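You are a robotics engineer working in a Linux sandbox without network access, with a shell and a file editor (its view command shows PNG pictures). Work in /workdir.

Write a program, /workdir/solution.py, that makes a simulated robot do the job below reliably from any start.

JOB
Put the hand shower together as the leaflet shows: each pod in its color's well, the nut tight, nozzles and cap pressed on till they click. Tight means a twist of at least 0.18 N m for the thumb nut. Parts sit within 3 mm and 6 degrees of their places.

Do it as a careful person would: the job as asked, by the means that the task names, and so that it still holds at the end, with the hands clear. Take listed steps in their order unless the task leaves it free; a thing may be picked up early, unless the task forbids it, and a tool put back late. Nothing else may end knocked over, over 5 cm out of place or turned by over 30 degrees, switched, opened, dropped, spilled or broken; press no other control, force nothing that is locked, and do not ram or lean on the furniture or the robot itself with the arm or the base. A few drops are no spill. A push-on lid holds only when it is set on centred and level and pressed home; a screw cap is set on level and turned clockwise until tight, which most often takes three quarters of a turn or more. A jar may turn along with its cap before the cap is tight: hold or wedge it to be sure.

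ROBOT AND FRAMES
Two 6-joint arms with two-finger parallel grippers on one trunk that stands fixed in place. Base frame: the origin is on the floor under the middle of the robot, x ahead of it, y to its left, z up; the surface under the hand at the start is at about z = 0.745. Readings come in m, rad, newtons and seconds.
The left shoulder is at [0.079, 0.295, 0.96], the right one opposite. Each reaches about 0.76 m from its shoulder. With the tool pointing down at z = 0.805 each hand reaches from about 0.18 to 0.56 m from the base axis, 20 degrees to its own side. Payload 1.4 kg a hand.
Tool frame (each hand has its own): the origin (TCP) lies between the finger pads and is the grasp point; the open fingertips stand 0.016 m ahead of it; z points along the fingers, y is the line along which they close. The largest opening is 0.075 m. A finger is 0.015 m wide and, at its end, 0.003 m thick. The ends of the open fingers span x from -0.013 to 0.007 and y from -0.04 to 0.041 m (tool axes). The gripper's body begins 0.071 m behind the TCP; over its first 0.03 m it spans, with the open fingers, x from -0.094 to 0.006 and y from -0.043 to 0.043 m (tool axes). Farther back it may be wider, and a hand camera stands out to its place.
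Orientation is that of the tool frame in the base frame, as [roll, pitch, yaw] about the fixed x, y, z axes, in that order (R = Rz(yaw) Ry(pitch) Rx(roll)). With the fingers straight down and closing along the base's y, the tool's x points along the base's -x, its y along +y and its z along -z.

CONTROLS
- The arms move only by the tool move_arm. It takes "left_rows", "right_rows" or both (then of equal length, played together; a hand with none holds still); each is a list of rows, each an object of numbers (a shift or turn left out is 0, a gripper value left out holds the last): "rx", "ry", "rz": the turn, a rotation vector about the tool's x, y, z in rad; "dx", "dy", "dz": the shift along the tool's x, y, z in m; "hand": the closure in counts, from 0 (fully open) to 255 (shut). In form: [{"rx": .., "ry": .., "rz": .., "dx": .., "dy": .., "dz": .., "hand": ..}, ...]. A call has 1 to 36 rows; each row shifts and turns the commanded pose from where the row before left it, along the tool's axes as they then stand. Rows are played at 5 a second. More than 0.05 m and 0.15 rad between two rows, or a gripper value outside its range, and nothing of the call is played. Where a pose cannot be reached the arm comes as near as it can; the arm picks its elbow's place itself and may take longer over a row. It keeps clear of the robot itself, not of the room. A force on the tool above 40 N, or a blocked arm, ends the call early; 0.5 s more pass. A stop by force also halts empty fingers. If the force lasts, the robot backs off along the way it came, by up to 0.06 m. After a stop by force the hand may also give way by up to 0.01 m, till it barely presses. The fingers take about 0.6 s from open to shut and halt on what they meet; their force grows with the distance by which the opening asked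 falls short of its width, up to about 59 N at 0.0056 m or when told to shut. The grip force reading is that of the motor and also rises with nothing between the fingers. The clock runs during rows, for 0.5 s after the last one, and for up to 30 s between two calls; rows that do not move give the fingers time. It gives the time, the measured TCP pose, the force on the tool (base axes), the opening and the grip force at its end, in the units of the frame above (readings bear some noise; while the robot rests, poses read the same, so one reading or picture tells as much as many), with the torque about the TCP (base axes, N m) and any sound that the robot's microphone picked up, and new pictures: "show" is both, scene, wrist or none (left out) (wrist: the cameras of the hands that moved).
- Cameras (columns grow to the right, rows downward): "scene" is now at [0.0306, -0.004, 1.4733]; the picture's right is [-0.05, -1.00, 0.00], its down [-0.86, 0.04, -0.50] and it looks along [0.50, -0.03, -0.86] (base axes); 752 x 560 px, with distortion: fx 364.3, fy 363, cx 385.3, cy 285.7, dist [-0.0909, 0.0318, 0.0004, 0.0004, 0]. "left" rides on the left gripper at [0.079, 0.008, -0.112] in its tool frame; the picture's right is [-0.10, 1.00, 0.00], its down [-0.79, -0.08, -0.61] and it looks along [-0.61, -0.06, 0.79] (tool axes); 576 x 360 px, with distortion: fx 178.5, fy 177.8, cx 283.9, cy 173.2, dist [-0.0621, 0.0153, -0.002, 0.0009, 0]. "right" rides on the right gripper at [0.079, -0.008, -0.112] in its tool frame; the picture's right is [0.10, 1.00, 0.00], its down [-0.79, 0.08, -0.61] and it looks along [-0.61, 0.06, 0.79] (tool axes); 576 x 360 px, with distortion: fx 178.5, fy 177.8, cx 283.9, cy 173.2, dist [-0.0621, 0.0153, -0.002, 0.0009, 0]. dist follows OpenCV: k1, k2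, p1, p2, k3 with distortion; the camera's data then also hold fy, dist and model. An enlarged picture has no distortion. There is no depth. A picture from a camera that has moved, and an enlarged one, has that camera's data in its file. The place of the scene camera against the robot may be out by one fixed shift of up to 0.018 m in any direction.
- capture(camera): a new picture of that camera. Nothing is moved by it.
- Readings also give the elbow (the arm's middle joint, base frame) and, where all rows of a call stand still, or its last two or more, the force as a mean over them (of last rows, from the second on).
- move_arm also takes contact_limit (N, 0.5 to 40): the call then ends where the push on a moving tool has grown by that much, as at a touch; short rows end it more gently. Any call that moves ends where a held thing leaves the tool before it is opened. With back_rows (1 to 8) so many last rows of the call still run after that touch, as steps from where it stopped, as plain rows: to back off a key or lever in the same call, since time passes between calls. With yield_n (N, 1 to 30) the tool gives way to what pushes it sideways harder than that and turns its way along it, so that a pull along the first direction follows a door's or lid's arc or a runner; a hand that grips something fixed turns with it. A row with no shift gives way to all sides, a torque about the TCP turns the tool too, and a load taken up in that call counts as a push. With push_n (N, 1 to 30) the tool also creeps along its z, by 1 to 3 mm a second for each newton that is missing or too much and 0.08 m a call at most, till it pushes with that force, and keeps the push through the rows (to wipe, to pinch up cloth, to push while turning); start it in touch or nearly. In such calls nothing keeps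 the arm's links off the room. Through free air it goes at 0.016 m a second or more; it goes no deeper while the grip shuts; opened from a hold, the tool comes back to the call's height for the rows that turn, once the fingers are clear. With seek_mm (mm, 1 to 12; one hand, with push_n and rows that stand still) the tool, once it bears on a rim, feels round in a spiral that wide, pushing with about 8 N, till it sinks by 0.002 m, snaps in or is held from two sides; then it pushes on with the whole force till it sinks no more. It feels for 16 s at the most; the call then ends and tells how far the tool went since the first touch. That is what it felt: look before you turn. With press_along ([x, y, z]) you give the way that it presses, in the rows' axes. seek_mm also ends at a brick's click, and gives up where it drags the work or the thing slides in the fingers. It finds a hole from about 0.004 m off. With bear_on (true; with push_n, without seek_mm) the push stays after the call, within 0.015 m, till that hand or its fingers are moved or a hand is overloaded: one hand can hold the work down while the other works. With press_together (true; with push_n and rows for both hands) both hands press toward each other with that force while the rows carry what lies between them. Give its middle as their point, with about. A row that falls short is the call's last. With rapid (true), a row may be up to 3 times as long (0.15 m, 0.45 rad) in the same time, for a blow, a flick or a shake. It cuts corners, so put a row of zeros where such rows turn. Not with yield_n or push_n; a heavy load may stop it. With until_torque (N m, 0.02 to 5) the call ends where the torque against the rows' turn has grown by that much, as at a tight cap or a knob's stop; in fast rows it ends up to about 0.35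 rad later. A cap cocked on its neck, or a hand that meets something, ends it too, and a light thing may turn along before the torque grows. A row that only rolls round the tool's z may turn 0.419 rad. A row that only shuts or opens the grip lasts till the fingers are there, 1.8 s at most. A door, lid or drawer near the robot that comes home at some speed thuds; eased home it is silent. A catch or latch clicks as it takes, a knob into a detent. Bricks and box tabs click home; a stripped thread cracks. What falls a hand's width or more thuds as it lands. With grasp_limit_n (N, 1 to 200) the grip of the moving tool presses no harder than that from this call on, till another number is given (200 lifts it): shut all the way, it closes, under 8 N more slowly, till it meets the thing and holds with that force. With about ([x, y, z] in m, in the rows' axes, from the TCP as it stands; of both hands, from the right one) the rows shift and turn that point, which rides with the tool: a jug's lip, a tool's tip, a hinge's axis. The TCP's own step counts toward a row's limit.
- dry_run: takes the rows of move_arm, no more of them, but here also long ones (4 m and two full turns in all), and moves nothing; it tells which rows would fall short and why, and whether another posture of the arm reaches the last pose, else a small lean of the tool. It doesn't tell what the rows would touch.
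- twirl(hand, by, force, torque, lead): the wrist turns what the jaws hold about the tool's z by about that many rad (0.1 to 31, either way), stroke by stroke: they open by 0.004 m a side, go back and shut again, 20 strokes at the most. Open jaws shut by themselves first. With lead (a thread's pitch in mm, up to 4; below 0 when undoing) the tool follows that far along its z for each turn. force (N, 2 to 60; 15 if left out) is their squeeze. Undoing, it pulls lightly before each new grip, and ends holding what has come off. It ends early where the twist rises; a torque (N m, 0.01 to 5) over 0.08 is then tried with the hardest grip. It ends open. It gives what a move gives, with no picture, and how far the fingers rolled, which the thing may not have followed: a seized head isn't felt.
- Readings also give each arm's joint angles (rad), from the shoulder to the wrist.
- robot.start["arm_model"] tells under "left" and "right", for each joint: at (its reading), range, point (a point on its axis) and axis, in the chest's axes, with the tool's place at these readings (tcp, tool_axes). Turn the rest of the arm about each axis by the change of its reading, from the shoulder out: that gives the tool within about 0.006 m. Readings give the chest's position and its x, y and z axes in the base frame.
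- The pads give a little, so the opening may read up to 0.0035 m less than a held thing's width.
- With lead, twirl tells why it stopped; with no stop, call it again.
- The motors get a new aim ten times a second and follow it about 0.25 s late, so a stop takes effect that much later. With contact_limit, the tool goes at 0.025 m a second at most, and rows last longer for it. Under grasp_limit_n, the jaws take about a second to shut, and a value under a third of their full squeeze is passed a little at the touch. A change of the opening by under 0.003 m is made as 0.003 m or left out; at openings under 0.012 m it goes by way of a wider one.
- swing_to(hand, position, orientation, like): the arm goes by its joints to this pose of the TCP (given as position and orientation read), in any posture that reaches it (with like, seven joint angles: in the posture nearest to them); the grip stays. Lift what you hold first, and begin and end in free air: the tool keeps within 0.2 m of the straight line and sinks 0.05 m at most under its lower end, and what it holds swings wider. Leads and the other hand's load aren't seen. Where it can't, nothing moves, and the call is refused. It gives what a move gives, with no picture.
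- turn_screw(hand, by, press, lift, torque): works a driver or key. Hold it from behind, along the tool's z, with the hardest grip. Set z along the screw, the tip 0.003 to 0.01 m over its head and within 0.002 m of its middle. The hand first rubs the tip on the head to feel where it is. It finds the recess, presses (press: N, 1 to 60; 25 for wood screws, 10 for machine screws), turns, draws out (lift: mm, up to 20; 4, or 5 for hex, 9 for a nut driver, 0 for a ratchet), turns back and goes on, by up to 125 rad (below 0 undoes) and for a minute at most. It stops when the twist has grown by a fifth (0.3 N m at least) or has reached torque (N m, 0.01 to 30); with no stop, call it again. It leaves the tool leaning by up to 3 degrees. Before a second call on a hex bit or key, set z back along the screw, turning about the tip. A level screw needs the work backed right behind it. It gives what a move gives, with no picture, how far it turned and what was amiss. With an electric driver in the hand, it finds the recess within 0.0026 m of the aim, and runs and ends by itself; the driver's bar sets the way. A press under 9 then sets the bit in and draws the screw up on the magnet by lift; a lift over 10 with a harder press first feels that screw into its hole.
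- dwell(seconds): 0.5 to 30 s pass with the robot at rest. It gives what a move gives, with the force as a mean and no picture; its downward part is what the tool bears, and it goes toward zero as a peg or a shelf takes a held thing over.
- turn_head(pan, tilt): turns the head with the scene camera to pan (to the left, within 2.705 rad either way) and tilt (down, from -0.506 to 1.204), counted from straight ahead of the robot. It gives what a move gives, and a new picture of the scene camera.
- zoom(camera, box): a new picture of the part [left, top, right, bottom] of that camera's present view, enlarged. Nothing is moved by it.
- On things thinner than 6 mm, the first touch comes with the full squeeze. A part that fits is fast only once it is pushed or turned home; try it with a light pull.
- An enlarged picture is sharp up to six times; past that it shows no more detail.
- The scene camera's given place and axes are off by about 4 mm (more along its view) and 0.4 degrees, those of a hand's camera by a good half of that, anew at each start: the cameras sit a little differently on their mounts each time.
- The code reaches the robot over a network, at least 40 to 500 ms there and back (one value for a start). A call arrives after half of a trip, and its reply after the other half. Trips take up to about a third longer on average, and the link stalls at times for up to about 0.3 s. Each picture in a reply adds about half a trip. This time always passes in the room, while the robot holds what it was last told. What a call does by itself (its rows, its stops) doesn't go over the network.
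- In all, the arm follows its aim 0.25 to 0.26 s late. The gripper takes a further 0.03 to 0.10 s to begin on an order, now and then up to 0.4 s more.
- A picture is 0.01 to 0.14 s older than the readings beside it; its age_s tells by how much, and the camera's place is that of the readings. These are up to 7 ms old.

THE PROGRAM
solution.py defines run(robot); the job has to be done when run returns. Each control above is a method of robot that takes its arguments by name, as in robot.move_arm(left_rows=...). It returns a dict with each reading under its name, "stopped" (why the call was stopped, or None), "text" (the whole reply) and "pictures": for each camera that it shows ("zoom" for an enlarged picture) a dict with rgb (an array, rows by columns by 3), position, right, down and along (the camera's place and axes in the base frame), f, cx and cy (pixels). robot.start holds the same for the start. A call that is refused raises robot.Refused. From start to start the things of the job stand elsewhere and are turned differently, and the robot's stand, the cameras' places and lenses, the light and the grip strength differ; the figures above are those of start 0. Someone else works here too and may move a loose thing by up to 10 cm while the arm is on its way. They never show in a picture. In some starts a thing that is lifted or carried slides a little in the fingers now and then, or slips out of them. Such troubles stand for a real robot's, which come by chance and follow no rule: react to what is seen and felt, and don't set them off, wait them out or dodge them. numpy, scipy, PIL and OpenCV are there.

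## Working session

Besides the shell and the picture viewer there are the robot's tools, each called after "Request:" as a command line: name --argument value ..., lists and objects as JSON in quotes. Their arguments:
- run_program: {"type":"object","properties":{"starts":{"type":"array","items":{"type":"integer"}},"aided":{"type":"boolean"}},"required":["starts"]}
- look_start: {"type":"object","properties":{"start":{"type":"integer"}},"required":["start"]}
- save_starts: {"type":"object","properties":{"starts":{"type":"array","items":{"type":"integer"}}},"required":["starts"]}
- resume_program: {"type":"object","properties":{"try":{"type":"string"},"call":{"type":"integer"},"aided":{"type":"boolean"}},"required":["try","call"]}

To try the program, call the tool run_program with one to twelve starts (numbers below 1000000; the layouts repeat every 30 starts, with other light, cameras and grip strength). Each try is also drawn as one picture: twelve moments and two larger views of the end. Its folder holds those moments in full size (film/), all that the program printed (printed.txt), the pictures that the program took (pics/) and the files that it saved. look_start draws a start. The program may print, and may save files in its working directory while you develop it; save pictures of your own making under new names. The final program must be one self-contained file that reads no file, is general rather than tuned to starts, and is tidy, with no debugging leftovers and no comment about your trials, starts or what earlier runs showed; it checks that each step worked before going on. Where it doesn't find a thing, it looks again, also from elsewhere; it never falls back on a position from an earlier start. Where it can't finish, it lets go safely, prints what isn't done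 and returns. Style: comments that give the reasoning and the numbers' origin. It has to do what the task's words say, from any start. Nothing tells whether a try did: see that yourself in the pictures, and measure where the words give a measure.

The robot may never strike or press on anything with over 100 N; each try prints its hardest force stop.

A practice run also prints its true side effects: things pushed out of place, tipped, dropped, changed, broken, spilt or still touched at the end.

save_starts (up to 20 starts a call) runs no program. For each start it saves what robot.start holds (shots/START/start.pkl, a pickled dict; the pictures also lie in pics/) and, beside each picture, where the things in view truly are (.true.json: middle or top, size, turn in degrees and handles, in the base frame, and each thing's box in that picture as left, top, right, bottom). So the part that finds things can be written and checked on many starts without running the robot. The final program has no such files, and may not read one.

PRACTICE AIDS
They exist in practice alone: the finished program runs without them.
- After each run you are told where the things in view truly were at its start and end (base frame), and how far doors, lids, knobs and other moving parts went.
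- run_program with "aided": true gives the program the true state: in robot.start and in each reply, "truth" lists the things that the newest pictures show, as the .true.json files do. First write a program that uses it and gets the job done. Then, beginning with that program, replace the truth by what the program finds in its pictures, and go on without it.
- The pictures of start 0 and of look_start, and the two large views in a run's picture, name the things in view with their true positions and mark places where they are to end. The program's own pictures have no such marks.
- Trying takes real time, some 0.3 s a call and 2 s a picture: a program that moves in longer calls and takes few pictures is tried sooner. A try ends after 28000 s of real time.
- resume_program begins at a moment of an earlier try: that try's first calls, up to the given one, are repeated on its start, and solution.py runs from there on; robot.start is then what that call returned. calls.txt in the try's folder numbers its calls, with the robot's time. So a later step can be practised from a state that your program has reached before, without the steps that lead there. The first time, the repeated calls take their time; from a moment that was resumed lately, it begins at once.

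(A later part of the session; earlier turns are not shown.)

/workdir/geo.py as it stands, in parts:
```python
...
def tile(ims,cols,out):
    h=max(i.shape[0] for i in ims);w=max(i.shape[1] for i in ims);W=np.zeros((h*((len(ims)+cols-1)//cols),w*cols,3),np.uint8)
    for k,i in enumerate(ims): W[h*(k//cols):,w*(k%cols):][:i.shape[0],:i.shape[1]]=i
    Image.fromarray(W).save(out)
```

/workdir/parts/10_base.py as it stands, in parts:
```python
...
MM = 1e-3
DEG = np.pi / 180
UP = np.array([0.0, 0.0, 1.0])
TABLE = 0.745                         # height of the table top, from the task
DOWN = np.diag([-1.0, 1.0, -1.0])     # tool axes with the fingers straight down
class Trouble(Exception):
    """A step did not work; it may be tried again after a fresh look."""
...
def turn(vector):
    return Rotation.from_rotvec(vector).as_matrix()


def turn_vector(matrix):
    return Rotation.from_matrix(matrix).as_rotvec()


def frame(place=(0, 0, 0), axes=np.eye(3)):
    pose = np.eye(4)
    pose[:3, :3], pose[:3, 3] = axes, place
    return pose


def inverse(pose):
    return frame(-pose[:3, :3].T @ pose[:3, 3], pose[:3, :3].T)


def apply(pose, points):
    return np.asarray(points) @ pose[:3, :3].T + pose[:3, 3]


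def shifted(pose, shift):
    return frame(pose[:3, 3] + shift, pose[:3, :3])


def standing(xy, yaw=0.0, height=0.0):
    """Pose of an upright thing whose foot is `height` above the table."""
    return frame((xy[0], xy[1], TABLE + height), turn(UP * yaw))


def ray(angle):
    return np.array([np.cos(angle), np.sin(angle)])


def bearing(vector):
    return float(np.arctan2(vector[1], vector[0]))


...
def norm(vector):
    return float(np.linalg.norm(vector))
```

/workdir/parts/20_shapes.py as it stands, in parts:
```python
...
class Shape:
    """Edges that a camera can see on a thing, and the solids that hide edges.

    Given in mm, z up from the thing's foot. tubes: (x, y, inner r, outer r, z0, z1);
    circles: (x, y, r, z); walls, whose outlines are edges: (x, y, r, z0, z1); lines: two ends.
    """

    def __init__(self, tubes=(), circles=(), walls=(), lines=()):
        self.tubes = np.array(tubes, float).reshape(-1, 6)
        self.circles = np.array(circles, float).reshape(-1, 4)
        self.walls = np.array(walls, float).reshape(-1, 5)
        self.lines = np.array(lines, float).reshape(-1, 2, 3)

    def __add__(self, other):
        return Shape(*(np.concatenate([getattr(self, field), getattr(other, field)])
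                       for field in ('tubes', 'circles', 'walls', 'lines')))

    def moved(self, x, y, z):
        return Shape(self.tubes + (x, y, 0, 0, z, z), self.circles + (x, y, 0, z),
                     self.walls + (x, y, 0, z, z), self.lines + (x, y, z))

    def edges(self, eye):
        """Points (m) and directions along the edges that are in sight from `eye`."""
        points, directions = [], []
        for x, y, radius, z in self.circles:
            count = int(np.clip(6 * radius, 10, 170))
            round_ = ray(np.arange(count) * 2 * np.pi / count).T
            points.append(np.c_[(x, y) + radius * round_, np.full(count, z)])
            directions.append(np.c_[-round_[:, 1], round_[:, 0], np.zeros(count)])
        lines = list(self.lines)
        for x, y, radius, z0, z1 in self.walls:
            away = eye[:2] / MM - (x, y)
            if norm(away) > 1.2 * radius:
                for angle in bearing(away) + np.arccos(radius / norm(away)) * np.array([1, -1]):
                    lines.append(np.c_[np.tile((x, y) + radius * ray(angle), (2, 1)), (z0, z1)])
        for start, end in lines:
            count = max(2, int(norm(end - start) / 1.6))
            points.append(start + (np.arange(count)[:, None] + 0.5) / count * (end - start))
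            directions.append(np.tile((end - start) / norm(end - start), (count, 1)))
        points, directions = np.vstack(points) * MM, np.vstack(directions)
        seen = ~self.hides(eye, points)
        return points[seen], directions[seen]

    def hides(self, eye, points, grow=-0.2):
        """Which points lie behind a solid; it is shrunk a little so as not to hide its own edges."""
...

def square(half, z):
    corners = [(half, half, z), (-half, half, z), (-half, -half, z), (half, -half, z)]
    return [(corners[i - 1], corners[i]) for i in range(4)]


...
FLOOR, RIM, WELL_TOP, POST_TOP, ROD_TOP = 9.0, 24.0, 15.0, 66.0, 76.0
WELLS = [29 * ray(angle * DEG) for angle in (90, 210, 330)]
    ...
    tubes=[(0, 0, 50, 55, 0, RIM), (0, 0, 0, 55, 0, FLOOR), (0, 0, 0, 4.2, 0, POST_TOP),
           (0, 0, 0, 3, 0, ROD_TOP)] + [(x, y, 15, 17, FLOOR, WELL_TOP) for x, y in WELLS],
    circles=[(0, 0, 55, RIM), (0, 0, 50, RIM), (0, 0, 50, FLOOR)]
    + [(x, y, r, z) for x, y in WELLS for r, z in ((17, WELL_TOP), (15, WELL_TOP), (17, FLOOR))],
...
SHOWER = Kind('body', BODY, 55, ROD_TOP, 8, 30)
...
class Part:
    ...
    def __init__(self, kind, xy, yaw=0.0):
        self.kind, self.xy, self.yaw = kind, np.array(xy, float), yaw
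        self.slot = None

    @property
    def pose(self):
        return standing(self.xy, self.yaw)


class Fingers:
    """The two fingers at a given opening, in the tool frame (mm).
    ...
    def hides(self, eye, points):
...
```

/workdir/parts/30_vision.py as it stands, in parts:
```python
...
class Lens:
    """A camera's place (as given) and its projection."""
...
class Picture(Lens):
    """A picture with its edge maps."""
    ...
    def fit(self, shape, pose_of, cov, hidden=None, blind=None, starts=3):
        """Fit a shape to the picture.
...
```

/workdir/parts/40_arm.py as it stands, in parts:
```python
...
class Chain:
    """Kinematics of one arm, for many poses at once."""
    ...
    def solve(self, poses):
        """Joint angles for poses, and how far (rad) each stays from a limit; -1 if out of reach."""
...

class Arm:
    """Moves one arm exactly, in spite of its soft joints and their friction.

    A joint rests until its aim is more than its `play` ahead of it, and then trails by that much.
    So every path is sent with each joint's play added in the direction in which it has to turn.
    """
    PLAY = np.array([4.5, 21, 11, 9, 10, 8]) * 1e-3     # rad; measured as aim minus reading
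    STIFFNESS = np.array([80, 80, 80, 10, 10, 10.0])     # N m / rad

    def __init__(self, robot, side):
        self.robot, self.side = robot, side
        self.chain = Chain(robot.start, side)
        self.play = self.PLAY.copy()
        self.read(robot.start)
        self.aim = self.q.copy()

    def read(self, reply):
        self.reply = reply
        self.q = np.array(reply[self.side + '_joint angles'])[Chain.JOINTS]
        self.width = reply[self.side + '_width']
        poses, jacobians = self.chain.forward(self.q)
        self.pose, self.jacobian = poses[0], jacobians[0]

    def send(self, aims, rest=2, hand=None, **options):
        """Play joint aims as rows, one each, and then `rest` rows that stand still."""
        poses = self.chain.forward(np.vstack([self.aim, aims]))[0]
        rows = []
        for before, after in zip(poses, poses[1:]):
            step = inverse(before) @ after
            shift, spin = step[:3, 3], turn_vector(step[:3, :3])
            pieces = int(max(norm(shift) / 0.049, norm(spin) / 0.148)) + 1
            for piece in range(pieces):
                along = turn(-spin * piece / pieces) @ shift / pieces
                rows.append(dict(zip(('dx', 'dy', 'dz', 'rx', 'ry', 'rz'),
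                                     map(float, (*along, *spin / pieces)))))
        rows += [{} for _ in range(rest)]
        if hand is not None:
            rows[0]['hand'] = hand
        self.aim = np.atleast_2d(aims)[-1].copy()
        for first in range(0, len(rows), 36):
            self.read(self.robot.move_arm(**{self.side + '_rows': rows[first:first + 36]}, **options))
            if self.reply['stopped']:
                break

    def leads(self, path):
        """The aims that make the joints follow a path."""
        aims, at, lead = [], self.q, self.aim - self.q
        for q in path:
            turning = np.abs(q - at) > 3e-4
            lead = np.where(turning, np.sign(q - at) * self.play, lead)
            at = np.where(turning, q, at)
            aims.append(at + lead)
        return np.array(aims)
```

```bash
cd /workdir && python3 - <<'EOF'
import re
s=open('parts/10_base.py').read()
s=s.replace('''def shifted(pose, shift):
    return frame(pose[:3, 3] + shift, pose[:3, :3])
''','''def shifted(poses, shift):
    poses = np.array(poses)
    poses[..., :3, 3] += shift
    return poses
''')
s=s.replace('''def standing(''','''def nudged(pose, x):
    """A pose shifted by x[:3] and turned about its origin by x[3:], both in its parent's axes."""
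    return frame(pose[:3, 3] + x[:3], turn(x[3:]) @ pose[:3, :3])


def standing(''')
open('parts/10_base.py','w').write(s)

s=open('parts/20_shapes.py').read()
s=s.replace('''    circles: (x, y, r, z); walls, whose outlines are edges: (x, y, r, z0, z1); lines: two ends.
    """

    def __init__(self, tubes=(), circles=(), walls=(), lines=()):
        self.tubes = np.array(tubes, float).reshape(-1, 6)
        self.circles = np.array(circles, float).reshape(-1, 4)
        self.walls = np.array(walls, float).reshape(-1, 5)
        self.lines = np.array(lines, float).reshape(-1, 2, 3)

    def __add__(self, other):
        return Shape(*(np.concatenate([getattr(self, field), getattr(other, field)])
                       for field in ('tubes', 'circles', 'walls', 'lines')))

    def moved(self, x, y, z):
        return Shape(self.tubes + (x, y, 0, 0, z, z), self.circles + (x, y, 0, z),
                     self.walls + (x, y, 0, z, z), self.lines + (x, y, z))
''','''    circles: (x, y, r, z); lines: two ends; rods, whose outlines are edges: two ends (x, y, z, r).
    """

    def __init__(self, tubes=(), circles=(), rods=(), lines=()):
        self.tubes = np.array(tubes, float).reshape(-1, 6)
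        self.circles = np.array(circles, float).reshape(-1, 4)
        self.rods = np.array(rods, float).reshape(-1, 2, 4)
        self.lines = np.array(lines, float).reshape(-1, 2, 3)

    def __add__(self, other):
        return Shape(*(np.concatenate([getattr(self, field), getattr(other, field)])
                       for field in ('tubes', 'circles', 'rods', 'lines')))

    def moved(self, x, y, z):
        return Shape(self.tubes + (x, y, 0, 0, z, z), self.circles + (x, y, 0, z),
                     self.rods + (x, y, z, 0), self.lines + (x, y, z))

    def skin(self):
        """Points (m) round the tubes' rims."""
        return np.array([(*((x, y) + outer * ray(angle)), z) for x, y, _, outer, *ends in self.tubes
                         for angle in np.linspace(0, 2 * np.pi, 4 + int(outer / 3), endpoint=False)
                         for z in ends]) * MM
''')
s=s.replace('''        for x, y, radius, z0, z1 in self.walls:
            away = eye[:2] / MM - (x, y)
            if norm(away) > 1.2 * radius:
                for angle in bearing(away) + np.arccos(radius / norm(away)) * np.array([1, -1]):
                    lines.append(np.c_[np.tile((x, y) + radius * ray(angle), (2, 1)), (z0, z1)])
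''','''        for rod in self.rods:
            ends, radii = rod[:, :3], rod[:, 3:]
            axis = (ends[1] - ends[0]) / norm(ends[1] - ends[0])
            side = np.cross(axis, eye / MM - ends[0])
            if norm(side) > 1.2 * radii.max():
                forward = radii.mean() / norm(side)
                side /= norm(side)
                for aside in np.sqrt(1 - forward ** 2) * np.array([1, -1]):
                    lines.append(ends + radii * (forward * np.cross(side, axis) + aside * side))
''')
s=s.replace('''def square(half, z):''','''def wall(radius, z0, z1):
    return [((0, 0, z0, radius), (0, 0, z1, radius))]


def square(half, z):''')
s=re.sub(r'walls=\[\(0, 0, ([^,]+), ([^,]+), ([^)]+)\)\]',r'rods=wall(\1, \2, \3)',s)
s=s.replace('''           (0, 0, 0, 3, 0, ROD_TOP)] + [(x, y, 15, 17, FLOOR, WELL_TOP) for x, y in WELLS],''','''           (0, 0, 0, 3, 0, ROD_TOP)] + [(x, y, 15, 17, FLOOR, WELL_TOP) for x, y in WELLS]
    + [(x, 0, 0, 10, 0, 25) for x in range(65, 200, 16)],''')
s=s.replace("rods=wall(3, POST_TOP, ROD_TOP - 1),","rods=wall(3, POST_TOP, ROD_TOP - 1) + [((95, 0, 12, 12), (185, 0, 12, 12))],")
s=s.replace('''        self.slot = None

    @property
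    def pose(self):
        return standing(self.xy, self.yaw)
''','''        self.shape = kind.shape
        self.slot = None
        self.doubt = 9 * MM    # of its place: the scene camera's error, from the task

    @property
    def pose(self):
        return standing(self.xy, self.yaw)
''')
open('parts/20_shapes.py','w').write(s)

s=open('parts/40_arm.py').read()
a=s.index('class Arm:')
s=s[:a]+'''class Arm:
    """Moves one arm exactly, in spite of its soft joints and their friction.

    A joint rests until its aim is more than its `play` ahead of it, and then trails by that much.
    So every path is sent with each joint's play added in the direction in which it has to turn.
    """
    PLAY = np.array([4, 21, 11, 9, 10, 8]) * 1e-3        # rad; measured as aim minus reading
    STIFFNESS = np.array([80, 80, 80, 10, 10, 10.0])     # N m / rad; measured by pressing

    def __init__(self, robot, side):
        self.robot, self.side = robot, side
        self.chain = Chain(robot.start, side)
        self.play = np.array([self.PLAY, -self.PLAY])
        self.read(robot.start)
        self.aim = self.q.copy()
        self.aim_known = True

    def read(self, reply):
        self.reply = reply
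        self.width = reply[self.side + '_width']
        self.pose = frame(reply[self.side + '_position'],
                          Rotation.from_euler('xyz', reply[self.side + '_orientation']).as_matrix())
        # The pose reads finer than the joint angles do, so it corrects them.
        q = np.array(reply[self.side + '_joint angles'])[Chain.JOINTS]
        (model,), (self.jacobian,) = self.chain.forward(q)
        miss = np.r_[self.pose[:3, 3] - model[:3, 3],
                     turn_vector(self.pose[:3, :3] @ model[:3, :3].T) / 2]
        self.q = q + np.linalg.lstsq(self.jacobian, miss, rcond=1e-3)[0]

    def rates(self, point):
        """How a point that rides with the tool (tool frame) moves with each joint."""
        lever = self.pose[:3, :3] @ point
        return self.jacobian[:3] + np.cross(self.jacobian[3:].T, lever).T

    def send(self, aims, rest=2, hand=None, **options):
        """Play joint aims as rows, one each, and then `rest` rows that stand still."""
        poses = self.chain.forward(np.vstack([self.aim, aims]))[0]
        rows = []
        for before, after in zip(poses, poses[1:]):
            step = inverse(before) @ after
            shift, spin = step[:3, 3], turn_vector(step[:3, :3])
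            pieces = int(max(norm(shift) / 0.049, norm(spin) / 0.148)) + 1
            for piece in range(pieces):
                along = turn(-spin * piece / pieces) @ shift / pieces
                rows.append(dict(zip(('dx', 'dy', 'dz', 'rx', 'ry', 'rz'),
                                     map(float, (*along, *spin / pieces)))))
        rows += [{} for _ in range(rest)]
        if hand is not None:
            rows[0]['hand'] = hand
        self.aim = np.atleast_2d(aims)[-1].copy()
        for first in range(0, len(rows), 36):
            self.read(self.robot.move_arm(**{self.side + '_rows': rows[first:first + 36]}, **options))
            if self.reply['stopped']:
                self.aim, self.aim_known = self.q.copy(), False
                break

    def leads(self, path):
        """The aims that make the joints follow a path."""
        aims, at, lead = [], self.q, self.aim - self.q
        for q in path:
            turning = np.abs(q - at) > 1e-3
            lead = np.where(turning, np.where(q > at, *self.play), lead)
            at = np.where(turning, q, at)
            aims.append(at + lead)
        return np.array(aims)

    def follow(self, path, learn=False, **options):
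        """Follow a path of joint angles; in free air, learn the play from where it ends."""
        self.send(self.leads(path), **options)
        if learn and self.aim_known and len(path) > 3:
            ending = path[-1] - path[-4]
            for play, way in zip(self.play, (1, -1)):
                surprise = np.clip(self.aim - self.q - play, -self.PLAY, self.PLAY)
                play += 0.12 * (way * ending > 0.02) * surprise

    def between(self, start, end, pace=1.0):
        """A path straight through the joints' space that starts and ends softly.

        At pace 1 its fastest row is as long as a row may be.
        """
        first, last = self.chain.forward([start, end])[0]
        length = max(norm(last[:3, 3] - first[:3, 3]) / 0.045,
                     norm(turn_vector(last[:3, :3] @ first[:3, :3].T)) / 0.14)
        count = int(np.pi / 2 * length / pace) + 1
        share = (1 - np.cos(np.arange(1, count + 1) * np.pi / count)) / 2
        return start + share[:, None] * (end - start)

    def reach(self, poses):
        q, room = self.chain.solve(poses)
        if room.min() < 0:
            raise Trouble(f'the {self.side} arm cannot reach that far')
        return q

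    def straight(self, goal, step):
        """A path along a straight line to a pose, in rows of about `step`."""
        shift = goal[:3, 3] - self.pose[:3, 3]
        spin = turn_vector(goal[:3, :3] @ self.pose[:3, :3].T)
        count = int(max(norm(shift) / step, norm(spin) / 0.1)) + 1
        return self.reach([nudged(self.pose, np.r_[shift, spin] * row / count)
                           for row in range(1, count + 1)])

    def relax(self, **options):
        """Aim at where the joints are, so that the hand pushes on nothing."""
        self.send([self.q + self.play.mean(0)], **options)

    def anchor(self):
        """After a stop the robot's aim is no longer known; a swing on the spot sets it anew."""
        angles = Rotation.from_matrix(self.pose[:3, :3]).as_euler('xyz')
        aim = self.q
        self.read(self.robot.swing_to(hand=self.side, position=self.pose[:3, 3].tolist(),
                                      orientation=angles.tolist(),
                                      like=self.reply[self.side + '_joint angles']))
        self.aim, self.aim_known = aim, True
'''
open('parts/40_arm.py','w').write(s)
EOF
cat > parts/50_hand.py <<'EOF'


# ---------------------------------------------------------------- a hand and its camera

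class Hand(Arm):
    """An arm with its gripper and camera.

    The tool truly lies some millimetres and degrees from where it is read. An error along the
    table does not matter, as every thing is measured anew by the camera of the hand that goes for
    it. The errors in height and in lean do; they are estimated from how standing things look.
    """
    TIP = np.array([1, 0, 15.5]) * MM    # between the fingertips, in the tool frame
    WIDEST = 75 * MM
    FOUND = 0.3                          # share of a shape's edges that makes a fit credible

    def __init__(self, robot, side):
        super().__init__(robot, side)
        self.lens = Lens(robot.start['pictures'][side])
        self.mount = inverse(self.pose) @ self.lens.pose
        self.calibrated = False
        self.error = np.zeros(3)         # height, and lean about the arm's cross and long axes
        self.doubt = np.diag([5 * MM, 3 * DEG, 3 * DEG]) ** 2
        self.looked_from = self.q
        self.held = None
        self.grip = np.eye(4)            # pose of the held part in the tool frame

    def truly(self, pose, error):
        out = ray(bearing(pose[:2, 3] - self.chain.hub))
        tilt = error[1] * np.array([-out[1], out[0]]) + error[2] * out
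        return nudged(pose, np.r_[0, 0, error[0], tilt, 0])

    @property
    def true(self):
        return self.truly(self.pose, self.error)

    def asked(self, poses):
        """What the readings have to say for the tool to be truly at these poses."""
        return np.array([self.truly(pose, -self.error) for pose in np.reshape(poses, (-1, 4, 4))])

    @property
    def carried(self):
        """Pose of the held part."""
        return self.true @ self.grip

    def skin(self, opening):
        """Points over the hand and what it holds, in the tool frame."""
        points = Fingers(opening).skin(self.mount)
        return np.vstack([points, apply(self.grip, self.held.shape.skin())]) if self.held else points

    # -- moving

    def move(self, goal, step=8 * MM, **options):
        """Go straight to a true pose."""
        self.follow(self.straight(self.asked(goal)[0], step), **options)

    def inch(self, shift, point):
        """Shift a point that rides with the tool along the table, finely.

        The big joints stick and then jump by millimetres, so the two wrist joints do it alone.
        """
        goal = apply(self.pose, point)[:2] + shift
        for _ in range(4):
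            miss = goal - apply(self.pose, point)[:2]
            if norm(miss) < 0.3 * MM:
                break
            q = self.q.copy()
            q[3:5] += np.linalg.solve(self.rates(point)[:2, 3:5], miss)
            self.follow([q], rest=1)

    def counts(self, opening):
        return int(np.clip(round(255 * (1 - opening / self.WIDEST)), 0, 255))

    def open(self, opening):
        self.send([self.aim], rest=0, hand=self.counts(opening), grasp_limit_n=200)

    def shut(self, force):
        self.send([self.aim], rest=0, hand=255, grasp_limit_n=force)

    # -- seeing

    def look(self, points):
        """An enlarged picture round some points (base frame)."""
        # The errors change with the posture, and a little with every move (the gears' backlash).
        moved = min(1.0, norm((self.q - self.looked_from)[1:5]))
        self.doubt = self.doubt + np.diag([(0.3 + 2.5 * moved) * MM,
                                           *[(0.05 + 0.7 * moved) * DEG] * 2]) ** 2
        self.looked_from = self.q
        box = self.lens.box(apply(inverse(self.true @ self.mount), points))
        return Picture(self.robot.zoom(camera=self.side, box=box)['pictures']['zoom'])

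    def calibrate(self):
        """Find how the camera sits on its mount from how it sees the open fingers."""
        self.open(self.WIDEST)
        outline = Fingers(self.width).outline()
        picture = self.look(apply(self.true, outline.lines.reshape(-1, 3) * MM * (1, 1.1, 1)))
        match = picture.fit(outline, lambda x: inverse(nudged(self.mount, x)),
                            np.diag([2.5 * MM] * 3 + [0.25 * DEG] * 3) ** 2)
        if match.quality > self.FOUND:
            self.mount, self.calibrated = nudged(self.mount, match.x), True

    def screens(self, picture, with_held):
        """What the fingers and the held part hide: as a test for edge points and as a mask."""
        solids = [(Fingers(self.width), np.eye(4))]
        if with_held and self.held:
            solids.append((self.held.shape, self.grip))

        def hidden(pose, points):
            covered = np.zeros(len(points), bool)
            for solid, place in solids:
                from_camera = inverse(place) @ self.mount
                covered |= solid.hides(from_camera[:3, 3], apply(from_camera @ pose, points))
            return covered

        columns, rows = np.meshgrid(*(np.arange(1.5, size, 4) for size in picture.size))
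        rays = (np.c_[columns.ravel(), rows.ravel()] - picture.centre) / picture.focal
        mask = hidden(np.eye(4), 0.5 * np.c_[rays, np.ones(len(rays))]).reshape(rows.shape)
        mask = cv2.dilate(mask.astype(np.float32), np.ones((3, 3)))
        return hidden, cv2.resize(mask, tuple(picture.size))

    def measure(self, picture, part):
        """Fit a standing part: corrects its place and this hand's errors. Tells if it was found."""
        cov = np.zeros((6, 6))
        cov[:3, :3] = np.diag([part.doubt, part.doubt, max(1.5 * DEG, 8 * part.doubt)]) ** 2
        cov[3:, 3:] = self.doubt

        def pose_of(x):
            camera = self.truly(self.pose, self.error + x[3:]) @ self.mount
            return inverse(camera) @ standing(part.xy + x[:2], part.yaw + x[2])

        match = picture.fit(part.shape, pose_of, cov, *self.screens(picture, with_held=True))
        if match.quality < self.FOUND:
            return False
        part.xy, part.yaw, part.doubt = part.xy + match.x[:2], part.yaw + match.x[2], 1.5 * MM
        self.error, self.doubt = self.error + match.x[3:], match.cov[3:, 3:]
        return True

    def feel(self, picture, doubt):
        """Fit the held part: corrects how it sits in the fingers. Tells if it was found."""
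        # The pads centre the part and square it; it can slide and swivel between them.
        cov = np.diag([doubt, 0.3 * doubt, doubt, 3 * doubt, 10 * doubt, 10 * doubt]) ** 2
        match = picture.fit(self.held.shape, lambda x: inverse(self.mount) @ nudged(self.grip, x),
                            cov, *self.screens(picture, with_held=False))
        if match.quality < self.FOUND:
            return False
        self.grip = nudged(self.grip, match.x)
        return True
EOF
cat > parts/60_table.py <<'EOF'


# ---------------------------------------------------------------- what stands on the table

class Table:
    """The parts, the things that are none of our business, and the free room between them."""

    def __init__(self):
        self.body = None
        self.loose = []
        self.others = np.zeros((0, 5))
        self.front = 0.3

    def tubes(self, without=()):
        """Everything in the way as upright tubes: x, y, inner and outer radius, top (m)."""
        rows = [self.others]
        for part in (self.body, *self.loose):
            if part not in without:
                tubes = part.shape.tubes * MM
                middles = apply(part.pose, tubes[:, [0, 1, 5]])
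                rows.append(np.c_[middles[:, :2], tubes[:, 2:4], middles[:, 2]])
        return np.vstack(rows)

    def clearance(self, poses, skin, without=()):
        """For each tool pose, the least distance between the skin's points and anything standing."""
        tubes = self.tubes(without)
        extent = np.linalg.norm(skin, axis=1).max() + 0.04
        gaps = []
        for pose in np.reshape(poses, (-1, 4, 4)):
            near = tubes[np.linalg.norm(tubes[:, :2] - pose[:2, 3], axis=1) < extent + tubes[:, 3]]
            points = apply(pose, skin)[:, None]
            radius = np.linalg.norm(points[..., :2] - near[:, :2], axis=2)
            aside = np.maximum(radius - near[:, 3], near[:, 2] - radius)
            gaps.append(np.maximum(aside, points[..., 2] - near[:, 4]).min(initial=0.04))
        return np.array(gaps)

    def margin(self, points):
        """How far points (x, y) are from the table's edge."""
        return points[..., 0] - self.front
EOF
cat > parts/70_plan.py <<'EOF'


# ---------------------------------------------------------------- choosing how to grip and go

def around(part_pose, kind, margin):
    """Points round a part, for framing it in a picture."""
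    reach = kind.radius * MM + margin
    return apply(part_pose, [(*reach * ray(angle), z) for angle in np.arange(8) * np.pi / 4
                             for z in (0, kind.height * MM)])


def backed(poses, rise):
    """Tool poses drawn back along the fingers until they are `rise` higher."""
    along = poses[..., :3, 2]
    return shifted(poses, along * rise / along[..., 2:])


class Planner:
    """Chooses hands, grips, paths and places by reach and clearance."""
    TILTS = np.array([0, 8, 16, 24, 32, 40, 46, 50]) * DEG
    STEEPEST = 17 * DEG      # a part held more aslant than this is not fitted but gripped anew
    GAPE = 7 * MM            # between each pad and a part as the fingers go down round it
    RELEASE = 3.5 * MM       # and as they leave it
    OVER = 16 * MM           # height at which a hand or a held part arrives over its target

    def __init__(self, table, hands):
        self.table, self.hands = table, hands

    def cost(self, hand, poses, high, skin, without):
        """Cost of working at tool poses that are approached from `high`; inf where it cannot be."""
        out = poses[:, :3, 3] - (*hand.chain.hub, 0)
        out *= (1, 1, 0) / np.linalg.norm(out[:, :2], axis=1, keepdims=True)
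        # The pose has to stay in reach when the camera has corrected it by a centimetre.
        q, room = hand.chain.solve(hand.asked(shifted([poses, high], 10 * MM * out)))
        room = room.reshape(2, -1).min(0)
        cost = np.full(len(poses), np.inf)
        for i in np.flatnonzero(room > 0.08):
            gap = self.table.clearance([poses[i], (poses[i] + high[i]) / 2], skin, without).min()
            over_table = apply(poses[i], skin[skin[:, 2] < 0])[:, 2].min() - TABLE
            if gap > 1.5 * MM and over_table > 8 * MM:
                cost[i] = 0.3 * abs(q[i, 5]) + 0.25 * max(0, 10 - gap / MM) + 2 * max(0, 0.3 - room[i])
        return cost

    def grasp(self, part, yaw, tilt, side):
        """The tool's pose round a standing part; the fingers lean toward `yaw` by `tilt`."""
        kind = part.kind
        axes = turn(UP * yaw) @ turn((0, -tilt, 0)) @ DOWN
        # Leaning dips the corner of the fingertips, which lies 5.5 mm off their middle.
        tip = np.r_[part.xy, TABLE + max(kind.tip, 2.5 + 5.5 * np.sin(tilt)) * MM]
        return frame(tip + axes @ ((0, side * kind.offset * MM, 0) - Hand.TIP), axes)

    def approach(self, kind):
        """How far the fingers come down from where they first see a part."""
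        return (max(kind.height, 26) - kind.tip) * MM + self.OVER

    def grasps(self, hand, part):
        """Ways for a hand to take a part, cheapest first: (cost, yaw, tilt, side)."""
        kind = part.kind
        yaws = bearing(part.xy - hand.chain.hub) + np.arange(-105, 106, 15) * DEG
        if kind is SHOWER:
            # With the pads along the handle its weight cannot swivel the post between them.
            yaws = part.yaw + np.array([-90, 90]) * DEG
        ways = list(itertools.product(yaws, self.TILTS, (1, -1) if kind.offset else (1,)))
        poses = np.array([self.grasp(part, *way) for way in ways])
        skin = Fingers(kind.width * MM + 2 * self.GAPE).skin(hand.mount)
        costs = self.cost(hand, poses, backed(poses, self.approach(kind)), skin, (part,))
        costs += [way[1] / DEG / 8 for way in ways]
        return [(costs[i], *ways[i]) for i in np.argsort(costs) if np.isfinite(costs[i])]

    def setting(self, hand, part, grip, target):
        """The cheapest way to set a held part on a target: cost and the part's yaw."""
        yaws = target.yaws
        poses = np.array([standing(target.xy, yaw, target.height) @ inverse(grip) for yaw in yaws])
        skin = Fingers(part.kind.width * MM + 2 * self.RELEASE).skin(hand.mount)
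        costs = self.cost(hand, poses, shifted(poses, UP * (target.over - target.height)), skin, (part,))
        return costs.min(), yaws[costs.argmin()]

    def transfer(self, part, target, steepest=np.pi, hands=None):
        """The cheapest (hand, way of gripping) that takes a part to a target, or None."""
        options = [(cost, hand, way) for hand in hands or self.hands
                   for cost, *way in self.grasps(hand, part) if way[1] <= steepest]
        best, choice = np.inf, None
        for cost, hand, way in sorted(options, key=lambda option: option[0]):
            if cost < best:
                grip = inverse(self.grasp(part, *way)) @ part.pose
                cost += self.setting(hand, part, grip, target)[0]
                if cost < best:
                    best, choice = cost, (hand, way)
        return choice

    def route(self, hand, goal):
        """A path to a true pose: the lowest one that passes well over everything."""
        skin = hand.skin(max(hand.width, 30 * MM))
        without = (hand.held,)
        ends = np.array([hand.true, goal])
        wanted = min(20 * MM, self.table.clearance(ends, skin, without).min() - 2 * MM)
        last = hand.reach(hand.asked(goal))[0]
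        best, path = -np.inf, None
        for rise in (0, 0.025, 0.05, 0.08, 0.12, 0.17):
            stops = [hand.q]
            for end in ends:
                # High up the reach is shorter, so a raised pose may have to be drawn in.
                lift = max(0, ends[:, 2, 3].min() + rise - end[2, 3])
                inward = np.r_[ray(bearing(hand.chain.hub - end[:2, 3])), 0]
                q, room = hand.chain.solve(hand.asked([shifted(end, UP * lift + inward * pull)
                                                       for pull in np.arange(0, 0.2, 0.02)]))
                if lift > 0 and room.max() > 0.03:
                    stops.append(q[np.argmax(room > 0.03)])
            legs = list(zip(stops, stops[1:] + [last]))
            fine = np.vstack([hand.between(*leg, pace=0.3) for leg in legs])
            poses = [hand.truly(pose, hand.error) for pose in hand.chain.forward(fine)[0]]
            lowest = min(apply(pose, skin)[:, 2].min() for pose in poses) - TABLE
            gap = min(lowest + 10 * MM, self.table.clearance(poses, skin, without).min())
            if gap > best:
                best, path = gap, np.vstack([hand.between(*leg) for leg in legs])
            if gap >= wanted:
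                break
        return path


@dataclass
class Target:
    """Where a part is to be set: the heights of its foot there and on arrival, its possible yaws."""
    xy: np.ndarray
    height: float
    over: float
    yaws: np.ndarray
EOF
```

```text
(no output)
```

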